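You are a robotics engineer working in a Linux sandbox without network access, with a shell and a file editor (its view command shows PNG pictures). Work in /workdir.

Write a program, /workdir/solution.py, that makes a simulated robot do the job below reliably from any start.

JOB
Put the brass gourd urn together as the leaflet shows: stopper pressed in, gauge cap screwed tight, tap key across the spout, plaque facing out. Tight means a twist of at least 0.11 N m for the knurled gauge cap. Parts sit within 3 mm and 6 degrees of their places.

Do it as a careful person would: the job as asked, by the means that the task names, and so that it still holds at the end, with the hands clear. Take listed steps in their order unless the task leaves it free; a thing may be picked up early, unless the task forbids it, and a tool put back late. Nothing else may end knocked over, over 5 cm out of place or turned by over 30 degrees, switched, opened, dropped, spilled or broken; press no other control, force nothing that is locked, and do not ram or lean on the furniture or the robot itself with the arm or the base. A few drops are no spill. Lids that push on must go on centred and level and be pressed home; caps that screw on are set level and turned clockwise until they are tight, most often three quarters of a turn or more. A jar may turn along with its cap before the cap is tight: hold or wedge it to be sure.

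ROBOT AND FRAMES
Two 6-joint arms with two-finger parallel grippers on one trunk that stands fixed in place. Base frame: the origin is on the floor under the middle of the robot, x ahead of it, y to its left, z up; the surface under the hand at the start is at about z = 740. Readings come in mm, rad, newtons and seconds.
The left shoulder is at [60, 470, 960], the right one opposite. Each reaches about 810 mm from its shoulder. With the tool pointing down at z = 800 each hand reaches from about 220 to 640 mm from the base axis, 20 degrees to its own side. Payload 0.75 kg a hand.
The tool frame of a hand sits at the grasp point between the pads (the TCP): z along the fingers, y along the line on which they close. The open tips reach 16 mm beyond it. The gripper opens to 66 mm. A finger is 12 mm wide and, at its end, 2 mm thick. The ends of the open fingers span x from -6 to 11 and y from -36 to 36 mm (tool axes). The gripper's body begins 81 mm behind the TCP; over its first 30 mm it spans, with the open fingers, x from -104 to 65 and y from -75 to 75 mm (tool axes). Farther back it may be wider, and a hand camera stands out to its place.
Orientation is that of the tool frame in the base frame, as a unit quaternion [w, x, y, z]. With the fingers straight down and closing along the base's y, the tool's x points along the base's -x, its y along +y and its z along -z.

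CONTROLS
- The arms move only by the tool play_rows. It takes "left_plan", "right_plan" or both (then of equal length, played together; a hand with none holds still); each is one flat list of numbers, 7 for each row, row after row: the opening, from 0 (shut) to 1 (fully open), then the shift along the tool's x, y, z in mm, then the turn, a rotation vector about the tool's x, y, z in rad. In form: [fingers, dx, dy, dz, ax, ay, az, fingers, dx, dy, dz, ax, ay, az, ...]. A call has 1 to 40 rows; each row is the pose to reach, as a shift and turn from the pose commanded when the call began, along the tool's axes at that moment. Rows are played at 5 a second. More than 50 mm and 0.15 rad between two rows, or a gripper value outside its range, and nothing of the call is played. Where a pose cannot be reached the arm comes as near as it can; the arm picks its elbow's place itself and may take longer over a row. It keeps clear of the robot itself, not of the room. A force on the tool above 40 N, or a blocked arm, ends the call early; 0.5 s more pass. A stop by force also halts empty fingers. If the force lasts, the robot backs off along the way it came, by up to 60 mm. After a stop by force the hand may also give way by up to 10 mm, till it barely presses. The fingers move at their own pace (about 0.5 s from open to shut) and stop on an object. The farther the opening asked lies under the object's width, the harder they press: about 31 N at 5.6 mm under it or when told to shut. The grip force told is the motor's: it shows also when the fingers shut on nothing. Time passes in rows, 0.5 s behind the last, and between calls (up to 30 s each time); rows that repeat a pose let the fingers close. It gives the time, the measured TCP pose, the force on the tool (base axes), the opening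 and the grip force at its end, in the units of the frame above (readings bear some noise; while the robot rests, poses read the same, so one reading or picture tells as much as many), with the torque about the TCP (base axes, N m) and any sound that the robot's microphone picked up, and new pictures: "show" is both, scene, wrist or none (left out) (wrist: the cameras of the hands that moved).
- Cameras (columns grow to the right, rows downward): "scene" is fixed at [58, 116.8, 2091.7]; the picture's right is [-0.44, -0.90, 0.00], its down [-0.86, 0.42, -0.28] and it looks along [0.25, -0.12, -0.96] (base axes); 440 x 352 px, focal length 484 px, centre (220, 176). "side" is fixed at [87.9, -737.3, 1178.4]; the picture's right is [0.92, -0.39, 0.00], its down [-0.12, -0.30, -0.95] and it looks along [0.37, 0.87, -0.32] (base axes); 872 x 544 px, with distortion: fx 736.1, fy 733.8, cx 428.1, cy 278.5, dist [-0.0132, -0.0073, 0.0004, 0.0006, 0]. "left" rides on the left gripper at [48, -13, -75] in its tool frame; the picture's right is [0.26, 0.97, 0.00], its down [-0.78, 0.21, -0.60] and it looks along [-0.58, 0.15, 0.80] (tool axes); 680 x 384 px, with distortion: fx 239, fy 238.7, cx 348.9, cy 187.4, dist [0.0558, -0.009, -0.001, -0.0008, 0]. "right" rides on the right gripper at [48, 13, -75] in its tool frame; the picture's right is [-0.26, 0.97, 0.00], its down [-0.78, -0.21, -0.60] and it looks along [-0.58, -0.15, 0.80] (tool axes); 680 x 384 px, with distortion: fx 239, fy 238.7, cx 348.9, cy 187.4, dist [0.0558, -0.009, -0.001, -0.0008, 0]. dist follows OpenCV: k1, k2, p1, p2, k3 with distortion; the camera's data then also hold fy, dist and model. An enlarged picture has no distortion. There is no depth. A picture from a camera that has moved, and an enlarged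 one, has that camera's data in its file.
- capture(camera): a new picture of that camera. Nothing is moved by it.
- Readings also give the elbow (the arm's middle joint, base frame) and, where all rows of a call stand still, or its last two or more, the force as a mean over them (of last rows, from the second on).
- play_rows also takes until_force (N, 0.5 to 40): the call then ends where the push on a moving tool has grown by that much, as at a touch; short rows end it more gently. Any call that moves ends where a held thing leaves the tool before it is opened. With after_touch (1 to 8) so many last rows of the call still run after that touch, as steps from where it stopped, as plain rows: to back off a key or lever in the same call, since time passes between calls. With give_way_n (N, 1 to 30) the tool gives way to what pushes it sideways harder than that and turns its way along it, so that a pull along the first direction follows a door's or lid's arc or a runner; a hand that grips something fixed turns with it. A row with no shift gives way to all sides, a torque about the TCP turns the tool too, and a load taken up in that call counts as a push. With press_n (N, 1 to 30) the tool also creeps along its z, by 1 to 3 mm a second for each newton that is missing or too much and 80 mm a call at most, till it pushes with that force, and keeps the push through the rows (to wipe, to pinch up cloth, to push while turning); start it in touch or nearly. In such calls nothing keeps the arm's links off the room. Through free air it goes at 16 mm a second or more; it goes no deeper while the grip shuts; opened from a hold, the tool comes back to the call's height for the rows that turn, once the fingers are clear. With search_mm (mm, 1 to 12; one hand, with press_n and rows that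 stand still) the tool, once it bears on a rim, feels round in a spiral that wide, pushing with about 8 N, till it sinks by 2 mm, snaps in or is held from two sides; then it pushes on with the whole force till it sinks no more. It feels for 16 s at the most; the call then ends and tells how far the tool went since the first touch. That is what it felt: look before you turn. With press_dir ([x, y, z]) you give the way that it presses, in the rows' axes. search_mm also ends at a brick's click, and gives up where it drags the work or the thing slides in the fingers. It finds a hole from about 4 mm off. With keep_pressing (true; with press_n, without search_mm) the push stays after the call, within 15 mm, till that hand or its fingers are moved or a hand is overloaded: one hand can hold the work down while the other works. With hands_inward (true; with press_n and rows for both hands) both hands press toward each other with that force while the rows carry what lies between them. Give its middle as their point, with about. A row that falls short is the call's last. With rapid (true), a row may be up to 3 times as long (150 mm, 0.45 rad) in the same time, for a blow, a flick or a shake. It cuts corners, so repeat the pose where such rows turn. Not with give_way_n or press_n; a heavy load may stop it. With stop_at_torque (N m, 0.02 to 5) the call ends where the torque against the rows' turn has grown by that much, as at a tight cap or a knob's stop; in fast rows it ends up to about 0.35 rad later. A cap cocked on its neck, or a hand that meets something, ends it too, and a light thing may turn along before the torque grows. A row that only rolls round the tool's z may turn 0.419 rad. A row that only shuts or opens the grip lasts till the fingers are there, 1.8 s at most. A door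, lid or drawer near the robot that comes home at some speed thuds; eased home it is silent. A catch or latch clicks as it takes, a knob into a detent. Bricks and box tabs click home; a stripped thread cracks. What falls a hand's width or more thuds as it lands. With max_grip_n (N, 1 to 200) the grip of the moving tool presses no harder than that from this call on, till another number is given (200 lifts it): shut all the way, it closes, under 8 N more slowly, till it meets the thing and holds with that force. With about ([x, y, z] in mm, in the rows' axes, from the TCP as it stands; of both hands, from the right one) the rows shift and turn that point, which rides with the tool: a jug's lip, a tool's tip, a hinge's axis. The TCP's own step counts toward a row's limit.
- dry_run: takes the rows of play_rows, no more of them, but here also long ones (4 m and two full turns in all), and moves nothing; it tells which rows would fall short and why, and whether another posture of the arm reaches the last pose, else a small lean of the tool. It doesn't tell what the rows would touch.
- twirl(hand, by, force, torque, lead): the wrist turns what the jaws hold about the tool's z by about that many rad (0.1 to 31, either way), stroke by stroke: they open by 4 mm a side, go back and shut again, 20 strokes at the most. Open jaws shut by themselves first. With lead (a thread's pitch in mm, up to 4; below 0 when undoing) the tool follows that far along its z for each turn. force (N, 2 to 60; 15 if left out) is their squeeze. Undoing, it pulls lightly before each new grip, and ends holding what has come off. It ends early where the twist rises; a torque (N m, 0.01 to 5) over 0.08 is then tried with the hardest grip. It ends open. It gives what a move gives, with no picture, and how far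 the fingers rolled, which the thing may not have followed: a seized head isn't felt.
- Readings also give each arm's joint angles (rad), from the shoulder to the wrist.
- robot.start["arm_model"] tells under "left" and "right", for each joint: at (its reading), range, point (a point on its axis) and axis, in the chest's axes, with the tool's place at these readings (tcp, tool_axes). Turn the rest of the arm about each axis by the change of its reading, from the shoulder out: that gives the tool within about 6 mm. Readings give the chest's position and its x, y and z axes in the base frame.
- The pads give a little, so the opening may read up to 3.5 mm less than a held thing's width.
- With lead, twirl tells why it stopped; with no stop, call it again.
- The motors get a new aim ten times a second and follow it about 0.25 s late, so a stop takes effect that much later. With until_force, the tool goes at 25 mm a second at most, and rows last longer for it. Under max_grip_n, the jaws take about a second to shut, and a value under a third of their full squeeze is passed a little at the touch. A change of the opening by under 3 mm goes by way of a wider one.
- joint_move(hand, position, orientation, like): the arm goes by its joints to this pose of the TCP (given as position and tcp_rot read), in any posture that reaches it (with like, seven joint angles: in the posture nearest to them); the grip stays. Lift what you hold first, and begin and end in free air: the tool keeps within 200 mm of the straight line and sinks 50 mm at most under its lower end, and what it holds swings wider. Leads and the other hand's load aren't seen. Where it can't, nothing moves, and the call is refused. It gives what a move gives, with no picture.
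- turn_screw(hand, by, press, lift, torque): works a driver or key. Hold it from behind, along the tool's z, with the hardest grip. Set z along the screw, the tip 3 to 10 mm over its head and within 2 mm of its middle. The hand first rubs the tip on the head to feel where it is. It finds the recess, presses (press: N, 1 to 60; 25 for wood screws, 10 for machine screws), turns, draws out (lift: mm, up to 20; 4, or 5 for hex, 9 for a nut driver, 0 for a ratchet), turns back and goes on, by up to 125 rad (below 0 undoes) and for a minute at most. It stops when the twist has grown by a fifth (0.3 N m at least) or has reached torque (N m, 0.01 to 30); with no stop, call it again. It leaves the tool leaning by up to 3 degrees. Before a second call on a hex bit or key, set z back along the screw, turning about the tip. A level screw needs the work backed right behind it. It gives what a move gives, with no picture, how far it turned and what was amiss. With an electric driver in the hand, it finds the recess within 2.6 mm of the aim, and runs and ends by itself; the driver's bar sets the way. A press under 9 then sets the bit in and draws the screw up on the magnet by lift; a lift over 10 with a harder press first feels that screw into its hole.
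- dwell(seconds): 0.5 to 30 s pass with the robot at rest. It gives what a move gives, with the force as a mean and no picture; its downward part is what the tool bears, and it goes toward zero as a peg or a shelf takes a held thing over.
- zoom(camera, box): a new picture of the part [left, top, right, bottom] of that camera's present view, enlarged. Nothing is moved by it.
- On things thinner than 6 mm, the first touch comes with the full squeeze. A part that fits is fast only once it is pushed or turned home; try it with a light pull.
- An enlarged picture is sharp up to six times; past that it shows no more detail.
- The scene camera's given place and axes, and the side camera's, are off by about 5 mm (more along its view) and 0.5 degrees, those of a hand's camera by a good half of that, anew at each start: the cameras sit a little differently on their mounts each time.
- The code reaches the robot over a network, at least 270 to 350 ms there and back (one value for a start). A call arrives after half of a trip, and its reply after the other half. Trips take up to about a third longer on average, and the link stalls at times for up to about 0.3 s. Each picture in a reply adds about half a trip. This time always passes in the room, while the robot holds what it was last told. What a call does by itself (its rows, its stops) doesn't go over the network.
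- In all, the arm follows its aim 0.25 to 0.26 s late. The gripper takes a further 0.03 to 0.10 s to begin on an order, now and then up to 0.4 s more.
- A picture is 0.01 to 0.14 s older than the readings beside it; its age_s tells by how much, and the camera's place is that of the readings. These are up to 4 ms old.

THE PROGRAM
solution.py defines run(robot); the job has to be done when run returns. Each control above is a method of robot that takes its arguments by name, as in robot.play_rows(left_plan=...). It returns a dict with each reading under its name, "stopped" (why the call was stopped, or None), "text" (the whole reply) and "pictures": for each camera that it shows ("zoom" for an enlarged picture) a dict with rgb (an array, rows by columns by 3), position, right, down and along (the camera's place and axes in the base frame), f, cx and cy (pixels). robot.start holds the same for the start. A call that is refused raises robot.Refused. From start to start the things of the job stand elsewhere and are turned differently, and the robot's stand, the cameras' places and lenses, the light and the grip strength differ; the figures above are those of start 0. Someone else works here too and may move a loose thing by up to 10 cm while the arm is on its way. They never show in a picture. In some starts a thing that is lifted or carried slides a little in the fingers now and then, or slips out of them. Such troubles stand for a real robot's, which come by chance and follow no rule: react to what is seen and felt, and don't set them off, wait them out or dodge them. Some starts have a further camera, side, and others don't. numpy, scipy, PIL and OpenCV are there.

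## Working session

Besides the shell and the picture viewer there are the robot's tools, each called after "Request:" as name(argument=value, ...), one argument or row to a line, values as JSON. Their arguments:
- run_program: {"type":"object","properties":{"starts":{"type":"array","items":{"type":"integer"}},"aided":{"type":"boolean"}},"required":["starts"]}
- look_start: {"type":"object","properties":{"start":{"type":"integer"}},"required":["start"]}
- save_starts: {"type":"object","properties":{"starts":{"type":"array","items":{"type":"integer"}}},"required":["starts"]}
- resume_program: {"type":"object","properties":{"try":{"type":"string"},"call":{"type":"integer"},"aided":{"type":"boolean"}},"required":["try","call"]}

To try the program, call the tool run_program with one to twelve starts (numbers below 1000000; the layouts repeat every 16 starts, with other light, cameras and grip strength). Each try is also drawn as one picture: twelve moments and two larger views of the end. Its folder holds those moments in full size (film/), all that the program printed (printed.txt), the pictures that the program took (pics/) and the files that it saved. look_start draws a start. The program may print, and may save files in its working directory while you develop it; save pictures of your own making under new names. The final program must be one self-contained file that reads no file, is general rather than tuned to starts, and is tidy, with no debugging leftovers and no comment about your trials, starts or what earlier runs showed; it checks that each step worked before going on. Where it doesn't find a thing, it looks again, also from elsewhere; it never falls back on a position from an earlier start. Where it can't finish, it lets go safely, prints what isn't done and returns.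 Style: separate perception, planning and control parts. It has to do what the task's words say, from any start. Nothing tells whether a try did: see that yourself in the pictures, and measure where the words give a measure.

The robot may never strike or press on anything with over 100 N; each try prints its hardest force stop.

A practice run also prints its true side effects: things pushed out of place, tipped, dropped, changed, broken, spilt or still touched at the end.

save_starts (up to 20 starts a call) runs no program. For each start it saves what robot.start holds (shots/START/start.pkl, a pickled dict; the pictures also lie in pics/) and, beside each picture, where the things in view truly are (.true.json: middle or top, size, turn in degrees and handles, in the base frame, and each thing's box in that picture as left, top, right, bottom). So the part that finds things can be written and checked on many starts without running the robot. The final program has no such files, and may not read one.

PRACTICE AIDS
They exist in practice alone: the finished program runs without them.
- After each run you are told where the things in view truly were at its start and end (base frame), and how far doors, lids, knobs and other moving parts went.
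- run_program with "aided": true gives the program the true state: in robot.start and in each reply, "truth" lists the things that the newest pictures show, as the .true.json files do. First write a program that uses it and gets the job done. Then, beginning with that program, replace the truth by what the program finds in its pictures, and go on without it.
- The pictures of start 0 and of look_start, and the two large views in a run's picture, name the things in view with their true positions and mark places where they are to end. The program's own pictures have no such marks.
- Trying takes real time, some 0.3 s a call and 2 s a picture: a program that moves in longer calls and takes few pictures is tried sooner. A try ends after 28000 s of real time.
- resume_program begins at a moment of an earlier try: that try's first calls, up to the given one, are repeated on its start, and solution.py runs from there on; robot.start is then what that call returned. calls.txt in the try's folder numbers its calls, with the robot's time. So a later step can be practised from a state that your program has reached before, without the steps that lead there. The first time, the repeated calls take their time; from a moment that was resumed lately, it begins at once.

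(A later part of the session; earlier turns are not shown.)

```bash
cd /workdir && wc -l src/* dev/*.py && cat runs/020_start5/log.txt | tail -80
```

```text
   304 src/a_geometry.py
   174 src/b_models.py
    72 src/c_kinematics.py
   167 src/d_belief.py
   220 src/e_vision.py
   231 src/f_eyes.py
   286 src/g_planning.py
   140 src/h_control.py
   229 src/i_handling.py
    67 src/j_job.py
    25 dev/dv.py
    11 dev/f2.py
    16 dev/f3.py
    34 dev/f4.py
    26 dev/f5.py
    55 dev/feas.py
    43 dev/fit_finger.py
    52 dev/fit_parts.py
    44 dev/fit_urn.py
    39 dev/fit_urn2.py
    24 dev/fric.py
    75 dev/kin0.py
    98 dev/mfit.py
     9 dev/mos.py
     9 dev/plot.py
    15 dev/rect.py
    72 dev/rig.py
    16 dev/servo_an.py
    17 dev/servo_an2.py
    12 dev/show.py
  1908 dev/sol.py
    68 dev/t_base.py
    23 dev/t_collect.py
    21 dev/t_modes.py
    16 dev/t_probe.py
     3 dev/t_run.py
    68 dev/t_servo.py
    22 dev/t_servo2.py
    18 dev/t_turn.py
    24 dev/tp1.py
    18 dev/tp2.py
     6 dev/truth.py
     8 dev/tv1.py
    36 dev/tv2.py
  4821 total
  22 look Jaws.84 urn.68 rack.81 dome.77 dH12.7/4.7  w66.0
  26 look Jaws.86 urn.74 dome.82 basket.74 stopper.78 dH16.3/2.0  w66.0
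  28 look Jaws.84 urn.72 stem.73 dome.81 basket.72 stand.79 dH3.3/0.6  w66.0
  28 saved 3
  28 saved 4
  28 saved 5
  28 mount stem
  28  pick stem left q0.78 tilt53 turn0
  33   look stem.63 dH1.8/0.2  w26.0
  39   settle [-0.2  2.  -1.4]
  40   look stem.60 dH0.5/0.2  w26.0
  42   look stem.66 dH0.1/0.1  w26.0
  45   look stem.62 dH0.3/0.1  w26.0
  51   settle [-0.  -1.6 -0.1]
  53   look stem.73 dH0.3/0.1  w26.0
  55   grip stem left q0.78 tilt53 turn0
  58   look stem.70 dH0.1/0.0  inhand[ 0.5 -0.   0.2] w8.7
  58  insert left stem
  60   look urn- stem.61 dH0.0/0.0  seat[ 10.4   2.4 141.3][-3.8 -1.2] inhand[5.7 0.1 4.9] w9.0
  67   settle [-0.1  0.1 -1.3]
  68   look urn- stem.55 dome.70 dH0.8/0.1  seat[ -1.3  -0.2 129.2][0.4 0.4] inhand[5.5 0.1 5.2] w9.0
  71   look urn- stem.58 dome.73 dH0.4/0.0  seat[-0.3 -0.8 93.6][1.  1.1] inhand[5.4 0.2 5.4] w9.0
  73   look urn.60 stem.65 dome.72 dH1.9/0.4  seat[ 0.4  0.9 57.2][1.3 1.1] inhand[5.4 0.2 5.4] w9.0
  75   look urn.69 stem.77 dome.74 dH0.6/0.1  seat[-0.3 -1.1 20.8][0.9 0.7] inhand[5.5 0.2 5.3] w9.0
  77   look urn.75 stem.77 dome.76 dH0.3/0.1  seat[-0.4 -1.   7.9][0.7 0.2] inhand[5.4 0.2 5.5] w9.0
  79   look urn.74 stem.76 dome.77 dH0.3/0.0  seat[ 0.6 -1.   7.9][1.6 1.1] inhand[5.4 0.2 5.3] w9.1
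  79   lowered 7.9
  81   look urn- stem.61 dome.68 dH0.3/0.1  seat[ -1.8  -1.7 127.3][2.1 1.5] inhand[5.3 0.2 5.4] w9.1
  85   look urn- stem.59 dome.67 dH0.8/0.2  seat[ -0.4   0.2 131.4][-0.1  0.2] inhand[5.1 0.3 5.7] w9.1
  89   look urn- stem.62 dome.73 dH0.3/0.2  seat[ 0.3 -0.  95.1][0.  0.2] inhand[5.1 0.3 5.7] w9.0
  91   look urn.50 stem.65 dome.74 dH1.5/0.4  seat[ 0.3  0.4 63.3][-0.1 -0.3] inhand[5.  0.3 5.8] w9.0
  93   look urn.70 stem.78 dome.75 dH1.1/0.2  seat[ 0.5  2.1 29. ][-0.9 -1.1] inhand[5.  0.3 5.9] w9.0
  95   look urn.74 stem.81 dome.78 dH0.4/0.1  seat[-0.8 -0.5  9.4][-0.8 -1.2] inhand[4.9 0.3 6. ] w9.0
  97   look urn.76 stem.82 dome.79 dH0.3/0.1  seat[3.3 3.  7.4][-1.1 -1.2] inhand[4.9 0.3 6. ] w9.1
  97   lowered 7.4
  99   look urn- stem.61 dome.68 dH0.2/0.0  seat[ -1.4   0.8 133.1][ 0.1 -0.2] inhand[4.9 0.3 6. ] w9.1
 106   look urn- stem.59 dome.69 dH0.1/0.0  seat[ -2.4  -0.3 129. ][ 0.1 -0.3] inhand[4.9 0.3 6. ] w9.0
 111   look urn- stem.63 dome.74 dH0.5/0.0  seat[-2.  -1.5 93.1][0.2 0. ] inhand[4.9 0.3 6. ] w9.0
 113   look urn.56 stem.67 dome.75 dH0.9/0.1  seat[-0.1  0.2 62.8][-0.5 -0.8] inhand[4.9 0.3 6.1] w9.0
 115   look urn.73 stem.80 dome.74 dH0.4/0.2  seat[-2.5  0.2 24.1][-0.6 -1.1] inhand[4.9 0.3 6.1] w9.0
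 117   look urn.75 stem.83 dome.79 dH0.1/0.1  seat[-0.  -0.3  7.5][-1.  -1.3] inhand[4.8 0.3 6.1] w9.0
 119   look urn.74 stem.84 dome.81 dH0.1/0.0  seat[3.2 2.2 7.4][-1.7 -1.7] inhand[4.8 0.3 6.1] w9.1
 119   lowered 7.4
 121   look urn- stem.62 dome.69 dH0.1/0.0  seat[ -3.4  -1.4 129.5][ 0.5 -0. ] inhand[4.8 0.3 6.2] w9.0
 128   look urn- stem.59 dome.68 dH0.2/0.0  seat[ -0.3   1.9 129.6][-0.1 -0.4] inhand[4.8 0.3 6.2] w9.0
 135   look urn- stem.63 dome.75 dH0.3/0.0  seat[-0.6  0.4 94. ][ 0.3 -0.1] inhand[4.8 0.3 6.2] w9.0
 137   look urn.55 stem.66 dome.74 dH0.7/0.1  seat[ 0.6  1.2 61.6][-0.2 -0.7] inhand[4.8 0.3 6.2] w9.0
 139   look urn.72 stem.79 dome.76 dH0.5/0.1  seat[-0.9  2.7 24.4][-0.5 -1.2] inhand[4.8 0.3 6.2] w9.0
 141   look urn.75 stem.83 dome.80 dH0.2/0.0  seat[-5.8 -1.1  7.4][1.7 0.1] inhand[8.3 0.2 8.5] w9.1
 143   look urn.74 stem.79 dome.78 dH0.2/0.1  seat[1.4 2.3 8.3][3.1 0.5] inhand[8.6 0.1 7.8] w9.1
 143   lowered 8.3
 145   look urn- stem.66 dH0.0/0.0  seat[ -2.    0.4 130.3][4.2 1.3] inhand[8.7 0.1 7.7] w9.1
 148   look urn- stem.67 dH0.0/0.0  seat[  0.3  -1.  128.5][0.8 0.5] inhand[8.7 0.1 7.6] w9.1
 156   look urn- stem.70 dome.68 dH0.4/0.1  seat[ 0.5 -0.7 94.5][0.8 0.5] inhand[8.6 0.2 7.7] w9.1
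 158   look urn- stem.73 dome.77 dH0.6/0.2  seat[ 1.1 -0.2 59.8][-0.  -0.6] inhand[8.6 0.2 7.7] w9.0
 160   look urn.67 stem.79 dome.80 dH0.8/0.2  seat[-0.8 -1.3 24.5][ 0.5 -0.5] inhand[8.6 0.2 7.7] w9.0
 162   look urn.73 stem.81 dome.79 dH0.4/0.0  seat[ 0.6 -0.3 10.7][ 1.1 -0.1] inhand[8.6 0.2 7.6] w9.1
 164   look urn.74 stem.77 dome.82 dH0.2/0.1  seat[4.7 3.7 7.6][-0.2 -0.9] inhand[8.7 0.1 7.4] w9.1
 164   lowered 7.6
 165   !! Setback('the stem does not go in')
Traceback (most recent call last):
  File "/workdir/dev/rig.py", line 70, in main
    save(job,k); step()
                 ~~~~^^
  File "/workdir/dev/sol.py", line 1850, in <lambda>
    (lambda part=part: self.mount(part)) for part in PARTS.values()] + [self.finish]
                       ~~~~~~~~~~^^^^^^
  File "/workdir/dev/rig.py", line 36, in g
    try: r=f(self,*a,**k)
           ~^^^^^^^^^^^^^
  File "/workdir/dev/sol.py", line 1903, in mount
    self.insert(hold.hand, part)
    ~~~~~~~~~~~^^^^^^^^^^^^^^^^^
  File "/workdir/dev/rig.py", line 36, in g
    try: r=f(self,*a,**k)
           ~^^^^^^^^^^^^^
  File "/workdir/dev/sol.py", line 1798, in insert
    raise Setback(f"the {part.name} does not go in")
sol.Setback: the stem does not go in
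 165 end sim 269.8 real 185
```

```bash
cd /workdir && cat src/a_geometry.py src/b_models.py src/c_kinematics.py
```

```text
"""Assembles the brass gourd urn with two arms, guided by their cameras."""
import copy
import itertools
from dataclasses import dataclass, replace
from functools import cached_property

import cv2
import numpy as np
from scipy.spatial import ConvexHull, cKDTree

# ======================================================================
# Geometry: poses are 4 x 4 matrices, lengths mm, angles rad
# ======================================================================

UP = np.array([0.0, 0.0, 1.0])
DEG = np.pi / 180


def unit(v):
    v = np.asarray(v, float)
    return v / np.maximum(np.linalg.norm(v, axis=-1, keepdims=True), 1e-12)


def rot(vector):
    return cv2.Rodrigues(np.asarray(vector, float))[0]


def rot_vector(R):
    w = 0.5 * np.array([R[2, 1] - R[1, 2], R[0, 2] - R[2, 0], R[1, 0] - R[0, 1]])
    sine, cosine = np.linalg.norm(w), 0.5 * (np.trace(R) - 1)
    if cosine < -0.99:
        return cv2.Rodrigues(np.ascontiguousarray(R))[0].ravel()
    return w if sine < 1e-9 else w * np.arctan2(sine, cosine) / sine


def rot_x(a):
    c, s = np.cos(a), np.sin(a)
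    return np.array([[1, 0, 0], [0, c, -s], [0, s, c]])


def rot_y(a):
    c, s = np.cos(a), np.sin(a)
    return np.array([[c, 0, s], [0, 1, 0], [-s, 0, c]])


def rot_z(a):
    c, s = np.cos(a), np.sin(a)
    return np.array([[c, -s, 0], [s, c, 0], [0, 0, 1]])


def pose(R=None, p=(0, 0, 0)):
    T = np.eye(4)
    if R is not None:
        T[:3, :3] = R
    T[:3, 3] = p
    return T


def shift(x, y, z):
    return pose(None, (x, y, z))


def inverse(T):
    return pose(T[:3, :3].T, -T[:3, :3].T @ T[:3, 3])


def apply(T, points):
    return np.asarray(points, float) @ T[:3, :3].T + T[:3, 3]


def from_six(v):
    return pose(rot(v[3:]), v[:3])


def to_six(T):
    return np.concatenate([T[:3, 3], rot_vector(T[:3, :3])])


def adjoint(T):
    """Turns a small move in the pose's own axes into a twist of its parent's frame."""
    A = np.zeros((6, 6))
    A[:3, :3] = A[3:, 3:] = T[:3, :3]
    A[:3, 3:] = np.cross(T[:3, 3], T[:3, :3].T).T
    return A


def spin(angle):
    return pose(rot_z(angle))


def raised(T, height):
    return shift(0, 0, height) @ T


def between(A, B, part):
    return pose(A[:3, :3] @ rot(part * rot_vector(A[:3, :3].T @ B[:3, :3])), A[:3, 3] + part * (B - A)[:3, 3])


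def wrap(angle, period=2 * np.pi):
    return (angle + period / 2) % period - period / 2


def heading(T):
    return np.arctan2(T[1, 0], T[0, 0])


def lean(T):
    """Angle between a pose's z axis and the vertical."""
    return np.arccos(np.clip(T[2, 2], -1, 1))


def spread(counts):
    """For items with these sample counts: each sample's item and its fraction along it."""
    item = np.repeat(np.arange(len(counts)), counts)
    first = np.repeat(np.cumsum(counts) - counts, counts)
    return item, (np.arange(len(item)) - first + 0.5) / counts[item]


class Lathe:
    """Solid of revolution. The profile (r, z) runs counter-clockwise; `soft` vertices draw
    no crease, `marks` are vertices that carry a printed line."""

    def __init__(self, profile, frame=None, paint="brass", soft=(), marks=()):
        self.frame = np.eye(4) if frame is None else frame
        self.paint = paint
        self.start = np.array(profile, float)
        self.run = np.roll(self.start, -1, 0) - self.start
        self.length = np.linalg.norm(self.run, axis=1)
        self.normal = np.column_stack([self.run[:, 1], -self.run[:, 0]]) / self.length[:, None]
        before = np.roll(self.normal, 1, 0)
        self.turn = np.arctan2(before[:, 0] * self.normal[:, 1] - before[:, 1] * self.normal[:, 0],
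                               np.sum(before * self.normal, 1))
        self.bisector = unit(before + self.normal)
        self.crease = np.abs(self.turn) > 55 * DEG
        self.crease[list(soft)] = False
        self.crease[list(marks)] = True
        low, high = self.start[:, 1].min(), self.start[:, 1].max()
        self.centre = apply(self.frame, (0, 0, (low + high) / 2))
        self.radius = np.hypot(self.start[:, 0], self.start[:, 1] - (low + high) / 2).max()
        self.corner = np.array([0, low - 30])
        cells = np.round(2 * (self.start - self.corner)).astype(np.int32)
        inside = cv2.fillPoly(np.zeros(cells.max(0)[::-1] + 60, np.uint8), [cells], 1)
        self.field = (cv2.distanceTransform(1 - inside, cv2.DIST_L2, 0) - cv2.distanceTransform(inside, cv2.DIST_L2, 0)
                      + inside) / 2

    def moved(self, T):
        twin = copy.copy(self)
        twin.frame, twin.centre = T @ self.frame, apply(T, self.centre)
        return twin

    def distance(self, points):
        p = apply(inverse(self.frame), points)
        cell = 2 * (np.column_stack([np.hypot(p[:, 0], p[:, 1]), p[:, 2]]) - self.corner)
        held = np.clip(cell, 0, np.array(self.field.shape[::-1]) - 1)
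        column, row = np.round(held).astype(int).T
        return self.field[row, column] + 0.4 * np.linalg.norm(cell - held, axis=1)

    def surface(self, step):
        """Points and outward normals all over the solid."""
        index, along = spread(np.ceil(self.length / step).astype(int))
        r = self.start[index, 0] + self.run[index, 0] * along
        ring, part = spread(np.ceil(2 * np.pi * r / step).astype(int))
        where = index[ring], along[ring], 2 * np.pi * part
        return self.place(*where), self.directions(*where)[1]

    def place(self, index, along, azimuth):
        r, z = (self.start[index] + self.run[index] * along[:, None]).T
        return apply(self.frame, np.column_stack([r * np.cos(azimuth), r * np.sin(azimuth), z]))

    def pick(self, eye, step):
        """Chooses samples on the creases and the outline as seen from `eye`."""
        eye = apply(inverse(self.frame), eye)
        distance, bearing = np.hypot(eye[0], eye[1]), np.arctan2(eye[1], eye[0])
        (r, z), (nr, nz) = self.start.T, self.normal.T
        level = nr * r + nz * (z - eye[2])
        ring, part = spread(np.where(r > 0, np.maximum(2 * np.pi * r / step, 8), 0).astype(int))
        across = distance * np.cos(2 * np.pi * part)
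        front, front_before = nr[ring] * across > level[ring], nr[ring - 1] * across > level[ring - 1]
        rim = (front != front_before) & (self.turn[ring] > 0)
        keep = rim | (front & front_before & self.crease[ring])
        grazed = (nr > 1e-3) & (np.abs(level) < nr * distance)
        side, along = spread(np.where(grazed, np.round(self.length / step), 0).astype(int))
        offset = np.arccos(np.clip(level[side] / (nr[side] * distance), -1, 1))
        where = (np.concatenate([ring[keep], side, side]),
                 np.concatenate([np.zeros(keep.sum()), along, along]),
                 bearing + np.concatenate([2 * np.pi * part[keep], offset, -offset]))
        return where, np.concatenate([rim[keep], np.ones(2 * len(side), bool)])

    def directions(self, index, along, azimuth):
        """Tangents and outward normals of the samples."""
        c, s, on_ring = np.cos(azimuth), np.sin(azimuth), (along == 0)[:, None]
        dr, dz = (self.run[index] / self.length[index, None]).T
        nr, nz = np.where(on_ring, self.bisector[index], self.normal[index]).T
        tangent = np.where(on_ring, np.column_stack([-s, c, 0 * c]), np.column_stack([dr * c, dr * s, dz]))
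        return tangent @ self.frame[:3, :3].T, np.column_stack([nr * c, nr * s, nz]) @ self.frame[:3, :3].T

    def first_hit(self, eye, points):
        """Where each ray from the eye (0) through its point (1) first meets the solid."""
        back = inverse(self.frame)
        eye = apply(back, eye)
        ray = apply(back, points) - eye
        (r, z), (nr, nz) = self.start.T, self.normal.T
        level, dz = nr * r + nz * (z - eye[2]), ray[:, 2:]
        a = nr ** 2 * np.sum(ray[:, :2] ** 2, 1)[:, None] - (nz * dz) ** 2
        b = nr ** 2 * (ray[:, :2] @ eye[:2])[:, None] + level * nz * dz
        c = nr ** 2 * (eye[:2] @ eye[:2]) - level ** 2
        square = np.where(np.abs(nr) < 1e-6, 0, b * b - a * c)
        best = np.full(len(ray), np.inf)
        for sign in (-1, 1):
            t = (-b + sign * np.sqrt(np.abs(square))) / np.where(np.abs(a) < 1e-12, 1e-12, a)
            hit_r = np.hypot(eye[0] + t * ray[:, :1], eye[1] + t * ray[:, 1:2]) - r
            hit_z = eye[2] + t * dz - z
            along = (hit_r * self.run[:, 0] + hit_z * self.run[:, 1]) / self.length ** 2
            good = (square >= 0) & (t > 0) & (along >= 0) & (along <= 1) & (np.abs(hit_r * nr + hit_z * nz) < 0.01)
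            best = np.minimum(best, np.where(good, t, np.inf).min(1))
        return best


class Block:
    """Convex solid, the hull of the given corners."""

    def __init__(self, corners, frame=None, paint="brass"):
        self.corners = np.array(corners, float) if frame is None else apply(frame, corners)
        self.paint = paint
        hull = ConvexHull(self.corners)
        self.planes, self.faces = hull.equations, self.corners[hull.simplices]
        self.sides = np.unique(self.planes.round(6), axis=0)
        edges = [(*np.delete(hull.simplices[f], k), f, g)
                 for f, row in enumerate(hull.neighbors) for k, g in enumerate(row)
                 if f < g and self.planes[f, :3] @ self.planes[g, :3] < 0.9999]
        self.a, self.b, self.f, self.g = np.array(edges).T
        self.length = np.linalg.norm(self.corners[self.a] - self.corners[self.b], axis=1)
        self.crease = np.sum(self.planes[self.f, :3] * self.planes[self.g, :3], 1) < 0.5
        self.centre = (self.corners.min(0) + self.corners.max(0)) / 2
        self.radius = np.linalg.norm(self.corners - self.centre, axis=1).max()

    def moved(self, T):
        return Block(self.corners, T, self.paint)

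    def distance(self, points):
        return (points @ self.sides[:, :3].T + self.sides[:, 3]).max(1)

    def surface(self, step):
        points, normals = [], []
        for face, plane in zip(self.faces, self.planes):
            n = int(np.linalg.norm(face - np.roll(face, 1, 0), axis=1).max() / step * 1.5) + 1
            mix = np.array([(i, j, n - i - j) for i in range(n + 1) for j in range(n + 1 - i)]) / n
            points.append(mix @ face)
            normals.append(np.tile(plane[:3], (len(mix), 1)))
        points, normals = np.vstack([self.corners] + points), np.vstack([unit(self.corners - self.centre)] + normals)
        _, first = np.unique(np.floor(points / step), axis=0, return_index=True)
        return points[first], normals[first]

    def place(self, index, along):
        return self.corners[self.a[index]] * (1 - along[:, None]) + self.corners[self.b[index]] * along[:, None]

    def pick(self, eye, step):
        front = self.planes[:, :3] @ eye + self.planes[:, 3] > 0
        rim = front[self.f] != front[self.g]
        shown = (rim | (front[self.f] & self.crease)) & (self.length > 2)
        index, along = spread(np.where(shown, np.round(self.length / step), 0).astype(int))
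        return (index, along), rim[index]

    def directions(self, index, along):
        return (unit(self.corners[self.b[index]] - self.corners[self.a[index]]),
                unit(self.planes[self.f[index], :3] + self.planes[self.g[index], :3]))

    def first_hit(self, eye, points):
        height = self.sides[:, :3] @ eye + self.sides[:, 3]
        rate = (points - eye) @ self.sides[:, :3].T
        t = -height / np.where(np.abs(rate) < 1e-9, 1e-9, rate)
        enter, leave = np.where(rate < -1e-9, t, 0).max(1), np.where(rate >= -1e-9, t, np.inf).min(1)
        return np.where((enter < leave) & (enter > 0), enter, np.inf)


def box(xs, ys, zs, frame=None, paint="brass", rounded=0.0):
    corners = np.array(list(itertools.product(xs, ys, zs)), float)
    if rounded:
        out = np.sign(corners - corners.mean(0))
        ways = unit([w for w in itertools.product((0, 1), repeat=3) if any(w)])
        corners = np.concatenate([corners + rounded * out * (w - 1) for w in ways])
    return Block(corners, frame, paint)


def rod(start, end, radius):
    way = unit(np.subtract(end, start))
    side = unit(np.cross(way, UP if abs(way[2]) < 0.9 else (1, 0, 0)))
    ring = [radius * (np.cos(a) * side + np.sin(a) * np.cross(way, side)) for a in np.arange(6) * np.pi / 3]
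    return Block([np.add(p, r) for p in (start, end) for r in ring], paint="dark")


def first_hits(solids, eye, points):
    """Per ray from the eye through a point: the nearest hit (1 is the point) and the solid's number."""
    ray = points - eye
    way = unit(ray)
    best, which = np.full(len(points), np.inf), np.full(len(points), -1)
    for number, solid in enumerate(solids):
        to_centre = solid.centre - eye
        near = np.flatnonzero(to_centre @ to_centre - (way @ to_centre) ** 2 < solid.radius ** 2)
        if len(near):
            t = solid.first_hit(eye, points[near])
            closer = t < best[near]
            best[near[closer]], which[near[closer]] = t[closer], number
    return best, which
# ======================================================================
# Models: the shapes of the kit, its surroundings and the grippers
# ======================================================================

TABLE_Z = 740.0
TAP_R, GAUGE_R, HOLDER_R, HOLDER_BEARING = 98.5, 96.5, 100.2, -135 * DEG


class Shape:
    """A rigid group of solids. Its origin is the middle of its foot, with z up."""

    def __init__(self, solids, round_=False, step=5.0):
        self.solids, self.round = solids, round_
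        self.cloud = np.vstack([s.surface(step)[0] for s in solids])
        self.low, self.high = self.cloud.min(0), self.cloud.max(0)
        self.centre = (self.low + self.high) / 2
        self.radius = np.linalg.norm(self.cloud - self.centre, axis=1).max()

    def shows(self, points, rim):
        """Which of its edge samples are true enough to be matched."""
        return np.ones(len(points), bool)

    def distance(self, points, cap):
        """Signed distances of the points from the shape, as far as they are under `cap`."""
        best = np.full(len(points), float(cap))
        near = np.flatnonzero(np.maximum(self.low - points, points - self.high).max(1) < cap)
        for solid in self.solids if len(near) else ():
            close = near[np.linalg.norm(points[near] - solid.centre, axis=1) < solid.radius + cap]
            best[close] = np.minimum(best[close], solid.distance(points[close]))
        return best


def urn_shape():
    belly = [(0, 17), (41, 17), (41, 24), (46.4, 28), (51.6, 32), (56.6, 36), (63.2, 44), (67.2, 52), (70, 60),
             (71.9, 70), (71.5, 80), (69, 90), (65.2, 100), (60.8, 108), (54.2, 116), (46.3, 122), (38.2, 128),
             (34, 131), (28, 131), (28, 23), (0, 23)]
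    tap, gauge, holder = shift(0, -TAP_R, 0), shift(GAUGE_R, 0, 0), spin(HOLDER_BEARING)
    pipe = pose(rot_x(np.pi / 2), (0, 0, 52.4))
    solids = [
        Lathe([(0, 0), (76, 0), (76, 15.9), (73.8, 18.1), (0, 18.1)], paint="wood"),
        Lathe(belly, soft=(1, 17, 18, 19)),
        Lathe([(28.6, 130.7), (36.1, 130.7), (36.1, 136), (30.1, 136), (30.1, 148), (28.6, 148)], soft=(0,)),
        Lathe([(0, 39.9), (12.4, 39.9), (12.4, 65.5), (8.9, 65.5), (7.5, 62.5), (7.5, 41), (0, 41)], tap,
              soft=(5,), marks=(3,)),
        Lathe([(0, 55), (5.4, 55), (5.4, 87), (0, 87)], pipe, soft=(1, 2)),
        Lathe([(0, 110), (4.9, 110), (4.9, 121), (0, 121)], pipe, soft=(1, 2)),
        Lathe([(0, 37.3), (4.9, 37.3), (4.9, 45.4), (0, 45.4)], shift(0, -128.1, 0), soft=(2,)),
        Lathe([(6.8, 103.8), (13.5, 103.8), (13.5, 109.8), (9.2, 109.8), (9.2, 117.9), (7.7, 117.9), (6.8, 116)],
              gauge, marks=(5,)),
        Lathe([(0, 44.5), (10.6, 44.5), (10.6, 59.5), (8.8, 59.5), (7, 56.5), (7, 47), (0, 47)], gauge,
              soft=(5,), marks=(3,)),
        box((55, 84), (-4.3, 4.3), (103.8, 108.9)),
        box((50, 87), (-4.3, 4.3), (48, 52.1)),
        box((60, 109.2), (-29, 29), (3.4, 10.9), holder, "wood")]
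    for side in (1, -1):
        solids.append(box((93.6, 106.9), (26.4 * side, 29 * side), (10.9, 27.2), holder))
        for x, inward in ((93.6, 1), (106.9, -1)):
            lip = ((0, 10.9), (3, 10.9), (3, 20), (1, 27.2), (0, 27.2))
            solids.append(Block([(x + inward * t, side * y, z) for t, z in lip for y in (22.1, 26.4)], holder))
    return Shape(solids, step=8)


def turned(*profiles):
    return Shape([Lathe(profile, paint=paint, **rest) for profile, paint, rest in profiles], round_=True)


def leaflet_shape():
    board = pose(rot_y(30 * DEG))
    return Shape([box((0, 2), (-210, 210), (0, 305), board, "pale")], step=25)


SHAPES = {
    "urn": urn_shape(),
    "rack": Shape([box((-25, 125), (-18, 18), (0, 21.7), paint="wood")], step=8),
    "stand": Shape([box((-19.5, 19.5), (-16, 16), (0, 4), paint="wood")]
                   + [box((7.4 * a, 19.5 * a), (3.6 * b, 16 * b), (4, 13.7), paint="wood")
                      for a in (1, -1) for b in (1, -1)]),
    "leaflet": leaflet_shape(),
    "stem": turned(([(0, 0), (21.5, 0), (23, 2), (23, 5), (6.5, 15), (5, 17.5), (5, 81.8), (11, 81.8), (11, 84.8),
                     (5, 84.8), (5, 160.5), (2, 165), (0, 165)], "steel", dict(soft=(4, 5, 6, 9)))),
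    "basket": turned(([(5.7, 0), (22.4, 0), (24.95, 3.5), (24.95, 37.9), (24.95, 55), (23.3, 55), (23.3, 3),
                       (7.15, 3), (7.15, 50), (5.65, 50)], "steel", dict(marks=(3,)))),
    "disc": turned(([(5.7, 0), (24.95, 0), (24.95, 3), (11, 3), (11, 17), (5.7, 17)], "steel", {})),
    "dome": turned(([(31, 0), (35.1, 0), (35.1, 12), (38.4, 16), (41.7, 20), (45.6, 25), (48.3, 31), (49.3, 37),
                     (49.2, 44), (47.9, 52), (44.5, 60), (37.6, 68), (27.1, 76), (19.3, 82), (16.5, 87),
                     (16.5, 104), (14.7, 104), (14, 100), (14, 80), (31, 55)], "brass", dict(marks=(2,)))),
    "stopper": turned(([(0, 0), (11, 0), (15, 10), (0, 10)], "dark", dict(soft=(2,))),
                      ([(0, 10), (17.9, 10), (17.9, 13.6), (13, 15.8), (8, 17.5), (8, 27.7), (10.3, 31.3),
                        (10.3, 33.4), (8, 37.5), (0, 39)], "brass", dict(soft=range(3, 9), marks=(2,)))),
    "cap": turned(([(9.3, 0), (13.55, 0), (13.55, 34.9), (10.8, 36.8), (0, 37), (0, 30), (9.3, 30)],
                   "brass", dict(marks=(2,)))),
    "key": Shape([Lathe([(0, 0), (5.5, 0), (6.9, 2), (6.9, 24.6), (9, 24.7), (5, 27.8), (5, 33), (0, 33)],
                        soft=(3, 5, 6)),
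                  box((-20.1, 20.1), (-6, 6), (31.8, 46.8), paint="dark", rounded=3.0)]),
    "tube": turned(([(0, 0), (5, 0), (6, 2)] + [(6, 22.5 + 10 * k) for k in range(5)] + [(6, 88), (5, 90), (0, 90)],
                    "pale", dict(marks=range(3, 8), soft=(9,)))),
    "plaque": Shape([box((-24.8, 24.8), (-3, 3), (0, 43.7), paint="red")]),
}


FULL_OPENING = 66.0
PAD = np.array([3.0, 0.0, 8.0])     # where a part is held, in the tool's axes
ANY_WAY = tuple(np.arange(36) * 10 * DEG)


@dataclass(frozen=True)
class Grip:
    height: float               # of the held point, on the part's axis
    width: float
    bearings: tuple = ANY_WAY   # ways the tool may point, in the part's axes; all leave the part looking alike

    @property
    def opening(self):
        return min(self.width + 16, FULL_OPENING)


@dataclass(frozen=True)
class Part:
    name: str
    seat: np.ndarray            # its finished pose, in the urn's axes
    mouths: tuple               # where it has to find its way: height above the seat, and in or over which thing
    grips: tuple
    mass: float
    drop: float = 0.0           # it is let go this far above the seat, where the fingers cannot follow
    leans: tuple = (0.0,)       # tilts about its x axis with which it still goes in
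    play: float = 2.0           # it is in once it is this near its seat


PARTS = {part.name: part for part in (      # in the leaflet's order
    Part("stem", shift(0, 0, 23), ((125, "urn"),), (Grip(150, 10),), 0.05),
    Part("basket", shift(0, 0, 107.8), ((80.2, "stem"), (40.2, "urn")), (Grip(51, 50),), 0.04, drop=3),
    Part("disc", shift(0, 0, 162.8), ((25.2, "stem"),), (Grip(15, 22),), 0.03),
    Part("dome", shift(0, 0, 136), ((52, "urn"), (12, "urn")), (Grip(99, 33),), 0.15),
    Part("stopper", shift(0, 0, 230), ((10, "dome"),), (Grip(29, 18),), 0.03, play=7),
    Part("key", shift(0, -TAP_R, 40.8), ((24.7, "urn"),),
         (Grip(42, 12, (0, np.pi)), Grip(43, 40, (np.pi / 2, -np.pi / 2))), 0.03),
    Part("tube", shift(GAUGE_R, 0, 47), ((70.9, "urn"), (12.5, "urn")), (Grip(83, 12),), 0.02),
    Part("cap", shift(GAUGE_R, 0, 110), ((27, "tube"), (8, "urn")), (Grip(28, 27),), 0.03, play=9),
    Part("plaque", spin(HOLDER_BEARING) @ shift(HOLDER_R, 0, 10.9) @ spin(np.pi / 2), ((16.3, "urn"),),
         tuple(Grip(36, 50 if k % 2 else 6, (k * np.pi / 2,)) for k in range(4)), 0.02,
         leans=(0.0, 2 * DEG, 4 * DEG)))}
NECK_GRIP = Grip(148, 60)


class Jaws(Shape):
    """Both fingers' wedges and knuckles. Only their outer outline is true enough to be matched."""

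    def __init__(self, opening):
        super().__init__([solid.moved(shift(0, side * opening / 2, 0)) for side in (1, -1)
                          for solid in finger_solids(side)[:2]], step=20)

    def shows(self, points, rim):
        return rim & ((points[:, 2] > -33) | ((points[:, 2] < -36) & (points[:, 0] > 19.5)))


def finger_solids(side):
    """One finger of a shut gripper: the wedge, the knuckle and the carriage."""
    sections = ((16, (-1.6, 8.5), (-0.4, 0.4)), (-35, (-19.2, 18.7), (4.3, 22.8)))
    return [Block([(x, side * y, z) for z, xs, ys in sections for x in xs for y in ys], paint="dark"),
            Lathe([(0, 6), (8.3, 6), (8.3, 25.5), (0, 25.5)], pose(rot_x(-side * np.pi / 2), (18.6, 0, -48.7)), "dark"),
            box((-24, 19), (5 * side, 26 * side), (-72, -38), paint="dark")]


FINGERS = {side: Shape(finger_solids(side), step=6) for side in (1, -1)}
FINGERTIPS = {side: Shape([Block([(x, side * y, z) for z, xs, ys in ((16, (-1.6, 8.5), (0, 1.5)),
                                                                     (-4, (-8.5, 12.5), (1.4, 9.2)))
                                  for x in xs for y in ys])], step=2.5) for side in (1, -1)}
PALM = [Shape([solid], step=10) for solid in (
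    box((-27, 27), (-76, 76), (-102, -73), paint="dark"),
    box((-45, 28), (-26, 26), (-150, -102), paint="dark"),
    box((-28, 28), (-32, 32), (-222, -150), paint="dark"),
    Block([(x, y, z) for x, z in ((-118, -118), (-104, -86), (-70, -106), (-78, -138), (-45, -138), (-45, -118))
           for y in (-25, 25)], paint="dark"))]
LENS = {side: Shape([box((44, 66), (side, -27 * side), (-97, -72), paint="dark")], step=8) for side in (1, -1)}
# ======================================================================
# Kinematics of one arm
# ======================================================================

UPPER_ARM, FOREARM, HAND_LENGTH = np.array([60.0, 0, 300]), 300.0, 199.7
TOOL_AXES = np.array([[0, 0, 1.0], [0, 1, 0], [-1, 0, 0]])
LOW_LIMIT = np.array([-2.9, -1.7, 0.15, -2.9, 0.22, -2.95])
HIGH_LIMIT = np.array([2.9, 1.17, 2.9, 2.9, 1.8, 2.95])


def tool_pose(point, bearing, tilt, flipped=False):
    """The tool with its pads at `point`, leaning by `tilt` from straight down toward `bearing`.
    The jaws close level; the camera is on the lower side unless flipped."""
    R = rot_z(bearing) @ rot_y(np.pi / 2 - tilt) @ TOOL_AXES @ rot_z(np.pi * flipped)
    return pose(R, point) @ shift(*-PAD)


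class Kinematics:
    def __init__(self, shoulder):
        self.shoulder = np.asarray(shoulder, float)

    def chain(self, q):
        """The tool's pose, and each joint's axis and place."""
        base = rot_z(q[0])
        elbow = self.shoulder + base @ rot_y(q[1]) @ UPPER_ARM
        forearm = base @ rot_y(q[1] + q[2] - np.pi / 2)
        wrist = elbow + FOREARM * forearm[:, 0]
        hand = forearm @ rot_x(q[3]) @ rot_y(q[4])
        axes = np.array([UP, base[:, 1], base[:, 1], forearm[:, 0], hand[:, 1], hand[:, 0]])
        places = np.array([self.shoulder, self.shoulder, elbow, wrist, wrist, wrist])
        return pose(hand @ rot_x(q[5]) @ TOOL_AXES, wrist + HAND_LENGTH * hand[:, 0]), axes, places

    def tool(self, q):
        return self.chain(q)[0]

    def twists(self, q):
        """6 x 6: the twist that each joint gives."""
        _, axes, places = self.chain(q)
        return np.vstack([np.cross(places, axes).T, axes.T])

    def refine(self, q, T, sigma):
        """Corrects rounded joint readings by a reading T of the tool's pose, good to `sigma`."""
        here = self.tool(q)
        J = adjoint(inverse(here)) @ self.twists(q) / sigma[:, None]
        return q + np.linalg.solve(J.T @ J + np.eye(6) / 1e-3 ** 2, J.T @ (to_six(inverse(here) @ T) / sigma))

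    def weight_torques(self, q, load=0.0):
        """The torque (N m) with which gravity turns each joint."""
        T, axes, places = self.chain(q)
        masses = ((0.8, 2, 0.3 * places[1] + 0.7 * places[2]), (0.75, 4, 0.5 * (places[2] + places[3])),
                  (0.7, 6, apply(T, (-10, 0, -130))), (load, 6, T[:3, 3]))
        torques = np.zeros(6)
        for mass, joints, centre in masses:
            torques[:joints] -= 9.81e-3 * mass * np.cross(axes, centre - places)[:joints, 2]
        return torques

    def solve(self, T, slack=0.0):
        """Joint angles for the pose, elbow up; None beyond the working range widened by `slack`."""
        hand = T[:3, :3] @ TOOL_AXES.T
        x, y, z = T[:3, 3] - HAND_LENGTH * hand[:, 0] - self.shoulder
        upper, out = np.linalg.norm(UPPER_ARM), np.hypot(x, y)
        span = np.hypot(out, z)
        if not 100 < span < upper + FOREARM - 0.5:
            return None
        slope = np.arctan2(out, z) - np.arccos((upper ** 2 + span ** 2 - FOREARM ** 2) / (2 * upper * span))
        pitch = np.arctan2(upper * np.cos(slope) - z, out - upper * np.sin(slope))
        waist, shoulder = np.arctan2(y, x), slope - np.arctan2(UPPER_ARM[0], UPPER_ARM[2])
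        M = (rot_z(waist) @ rot_y(pitch)).T @ hand
        q = np.array([waist, shoulder, pitch + np.pi / 2 - shoulder, np.arctan2(M[1, 0], -M[2, 0]),
                      np.arccos(np.clip(M[0, 0], -1, 1)), np.arctan2(M[0, 1], M[0, 2])])
        strained = span > upper + FOREARM - 18 + 100 * slack
        return None if strained or np.any(q < LOW_LIMIT - slack) or np.any(q > HIGH_LIMIT + slack) else q
```

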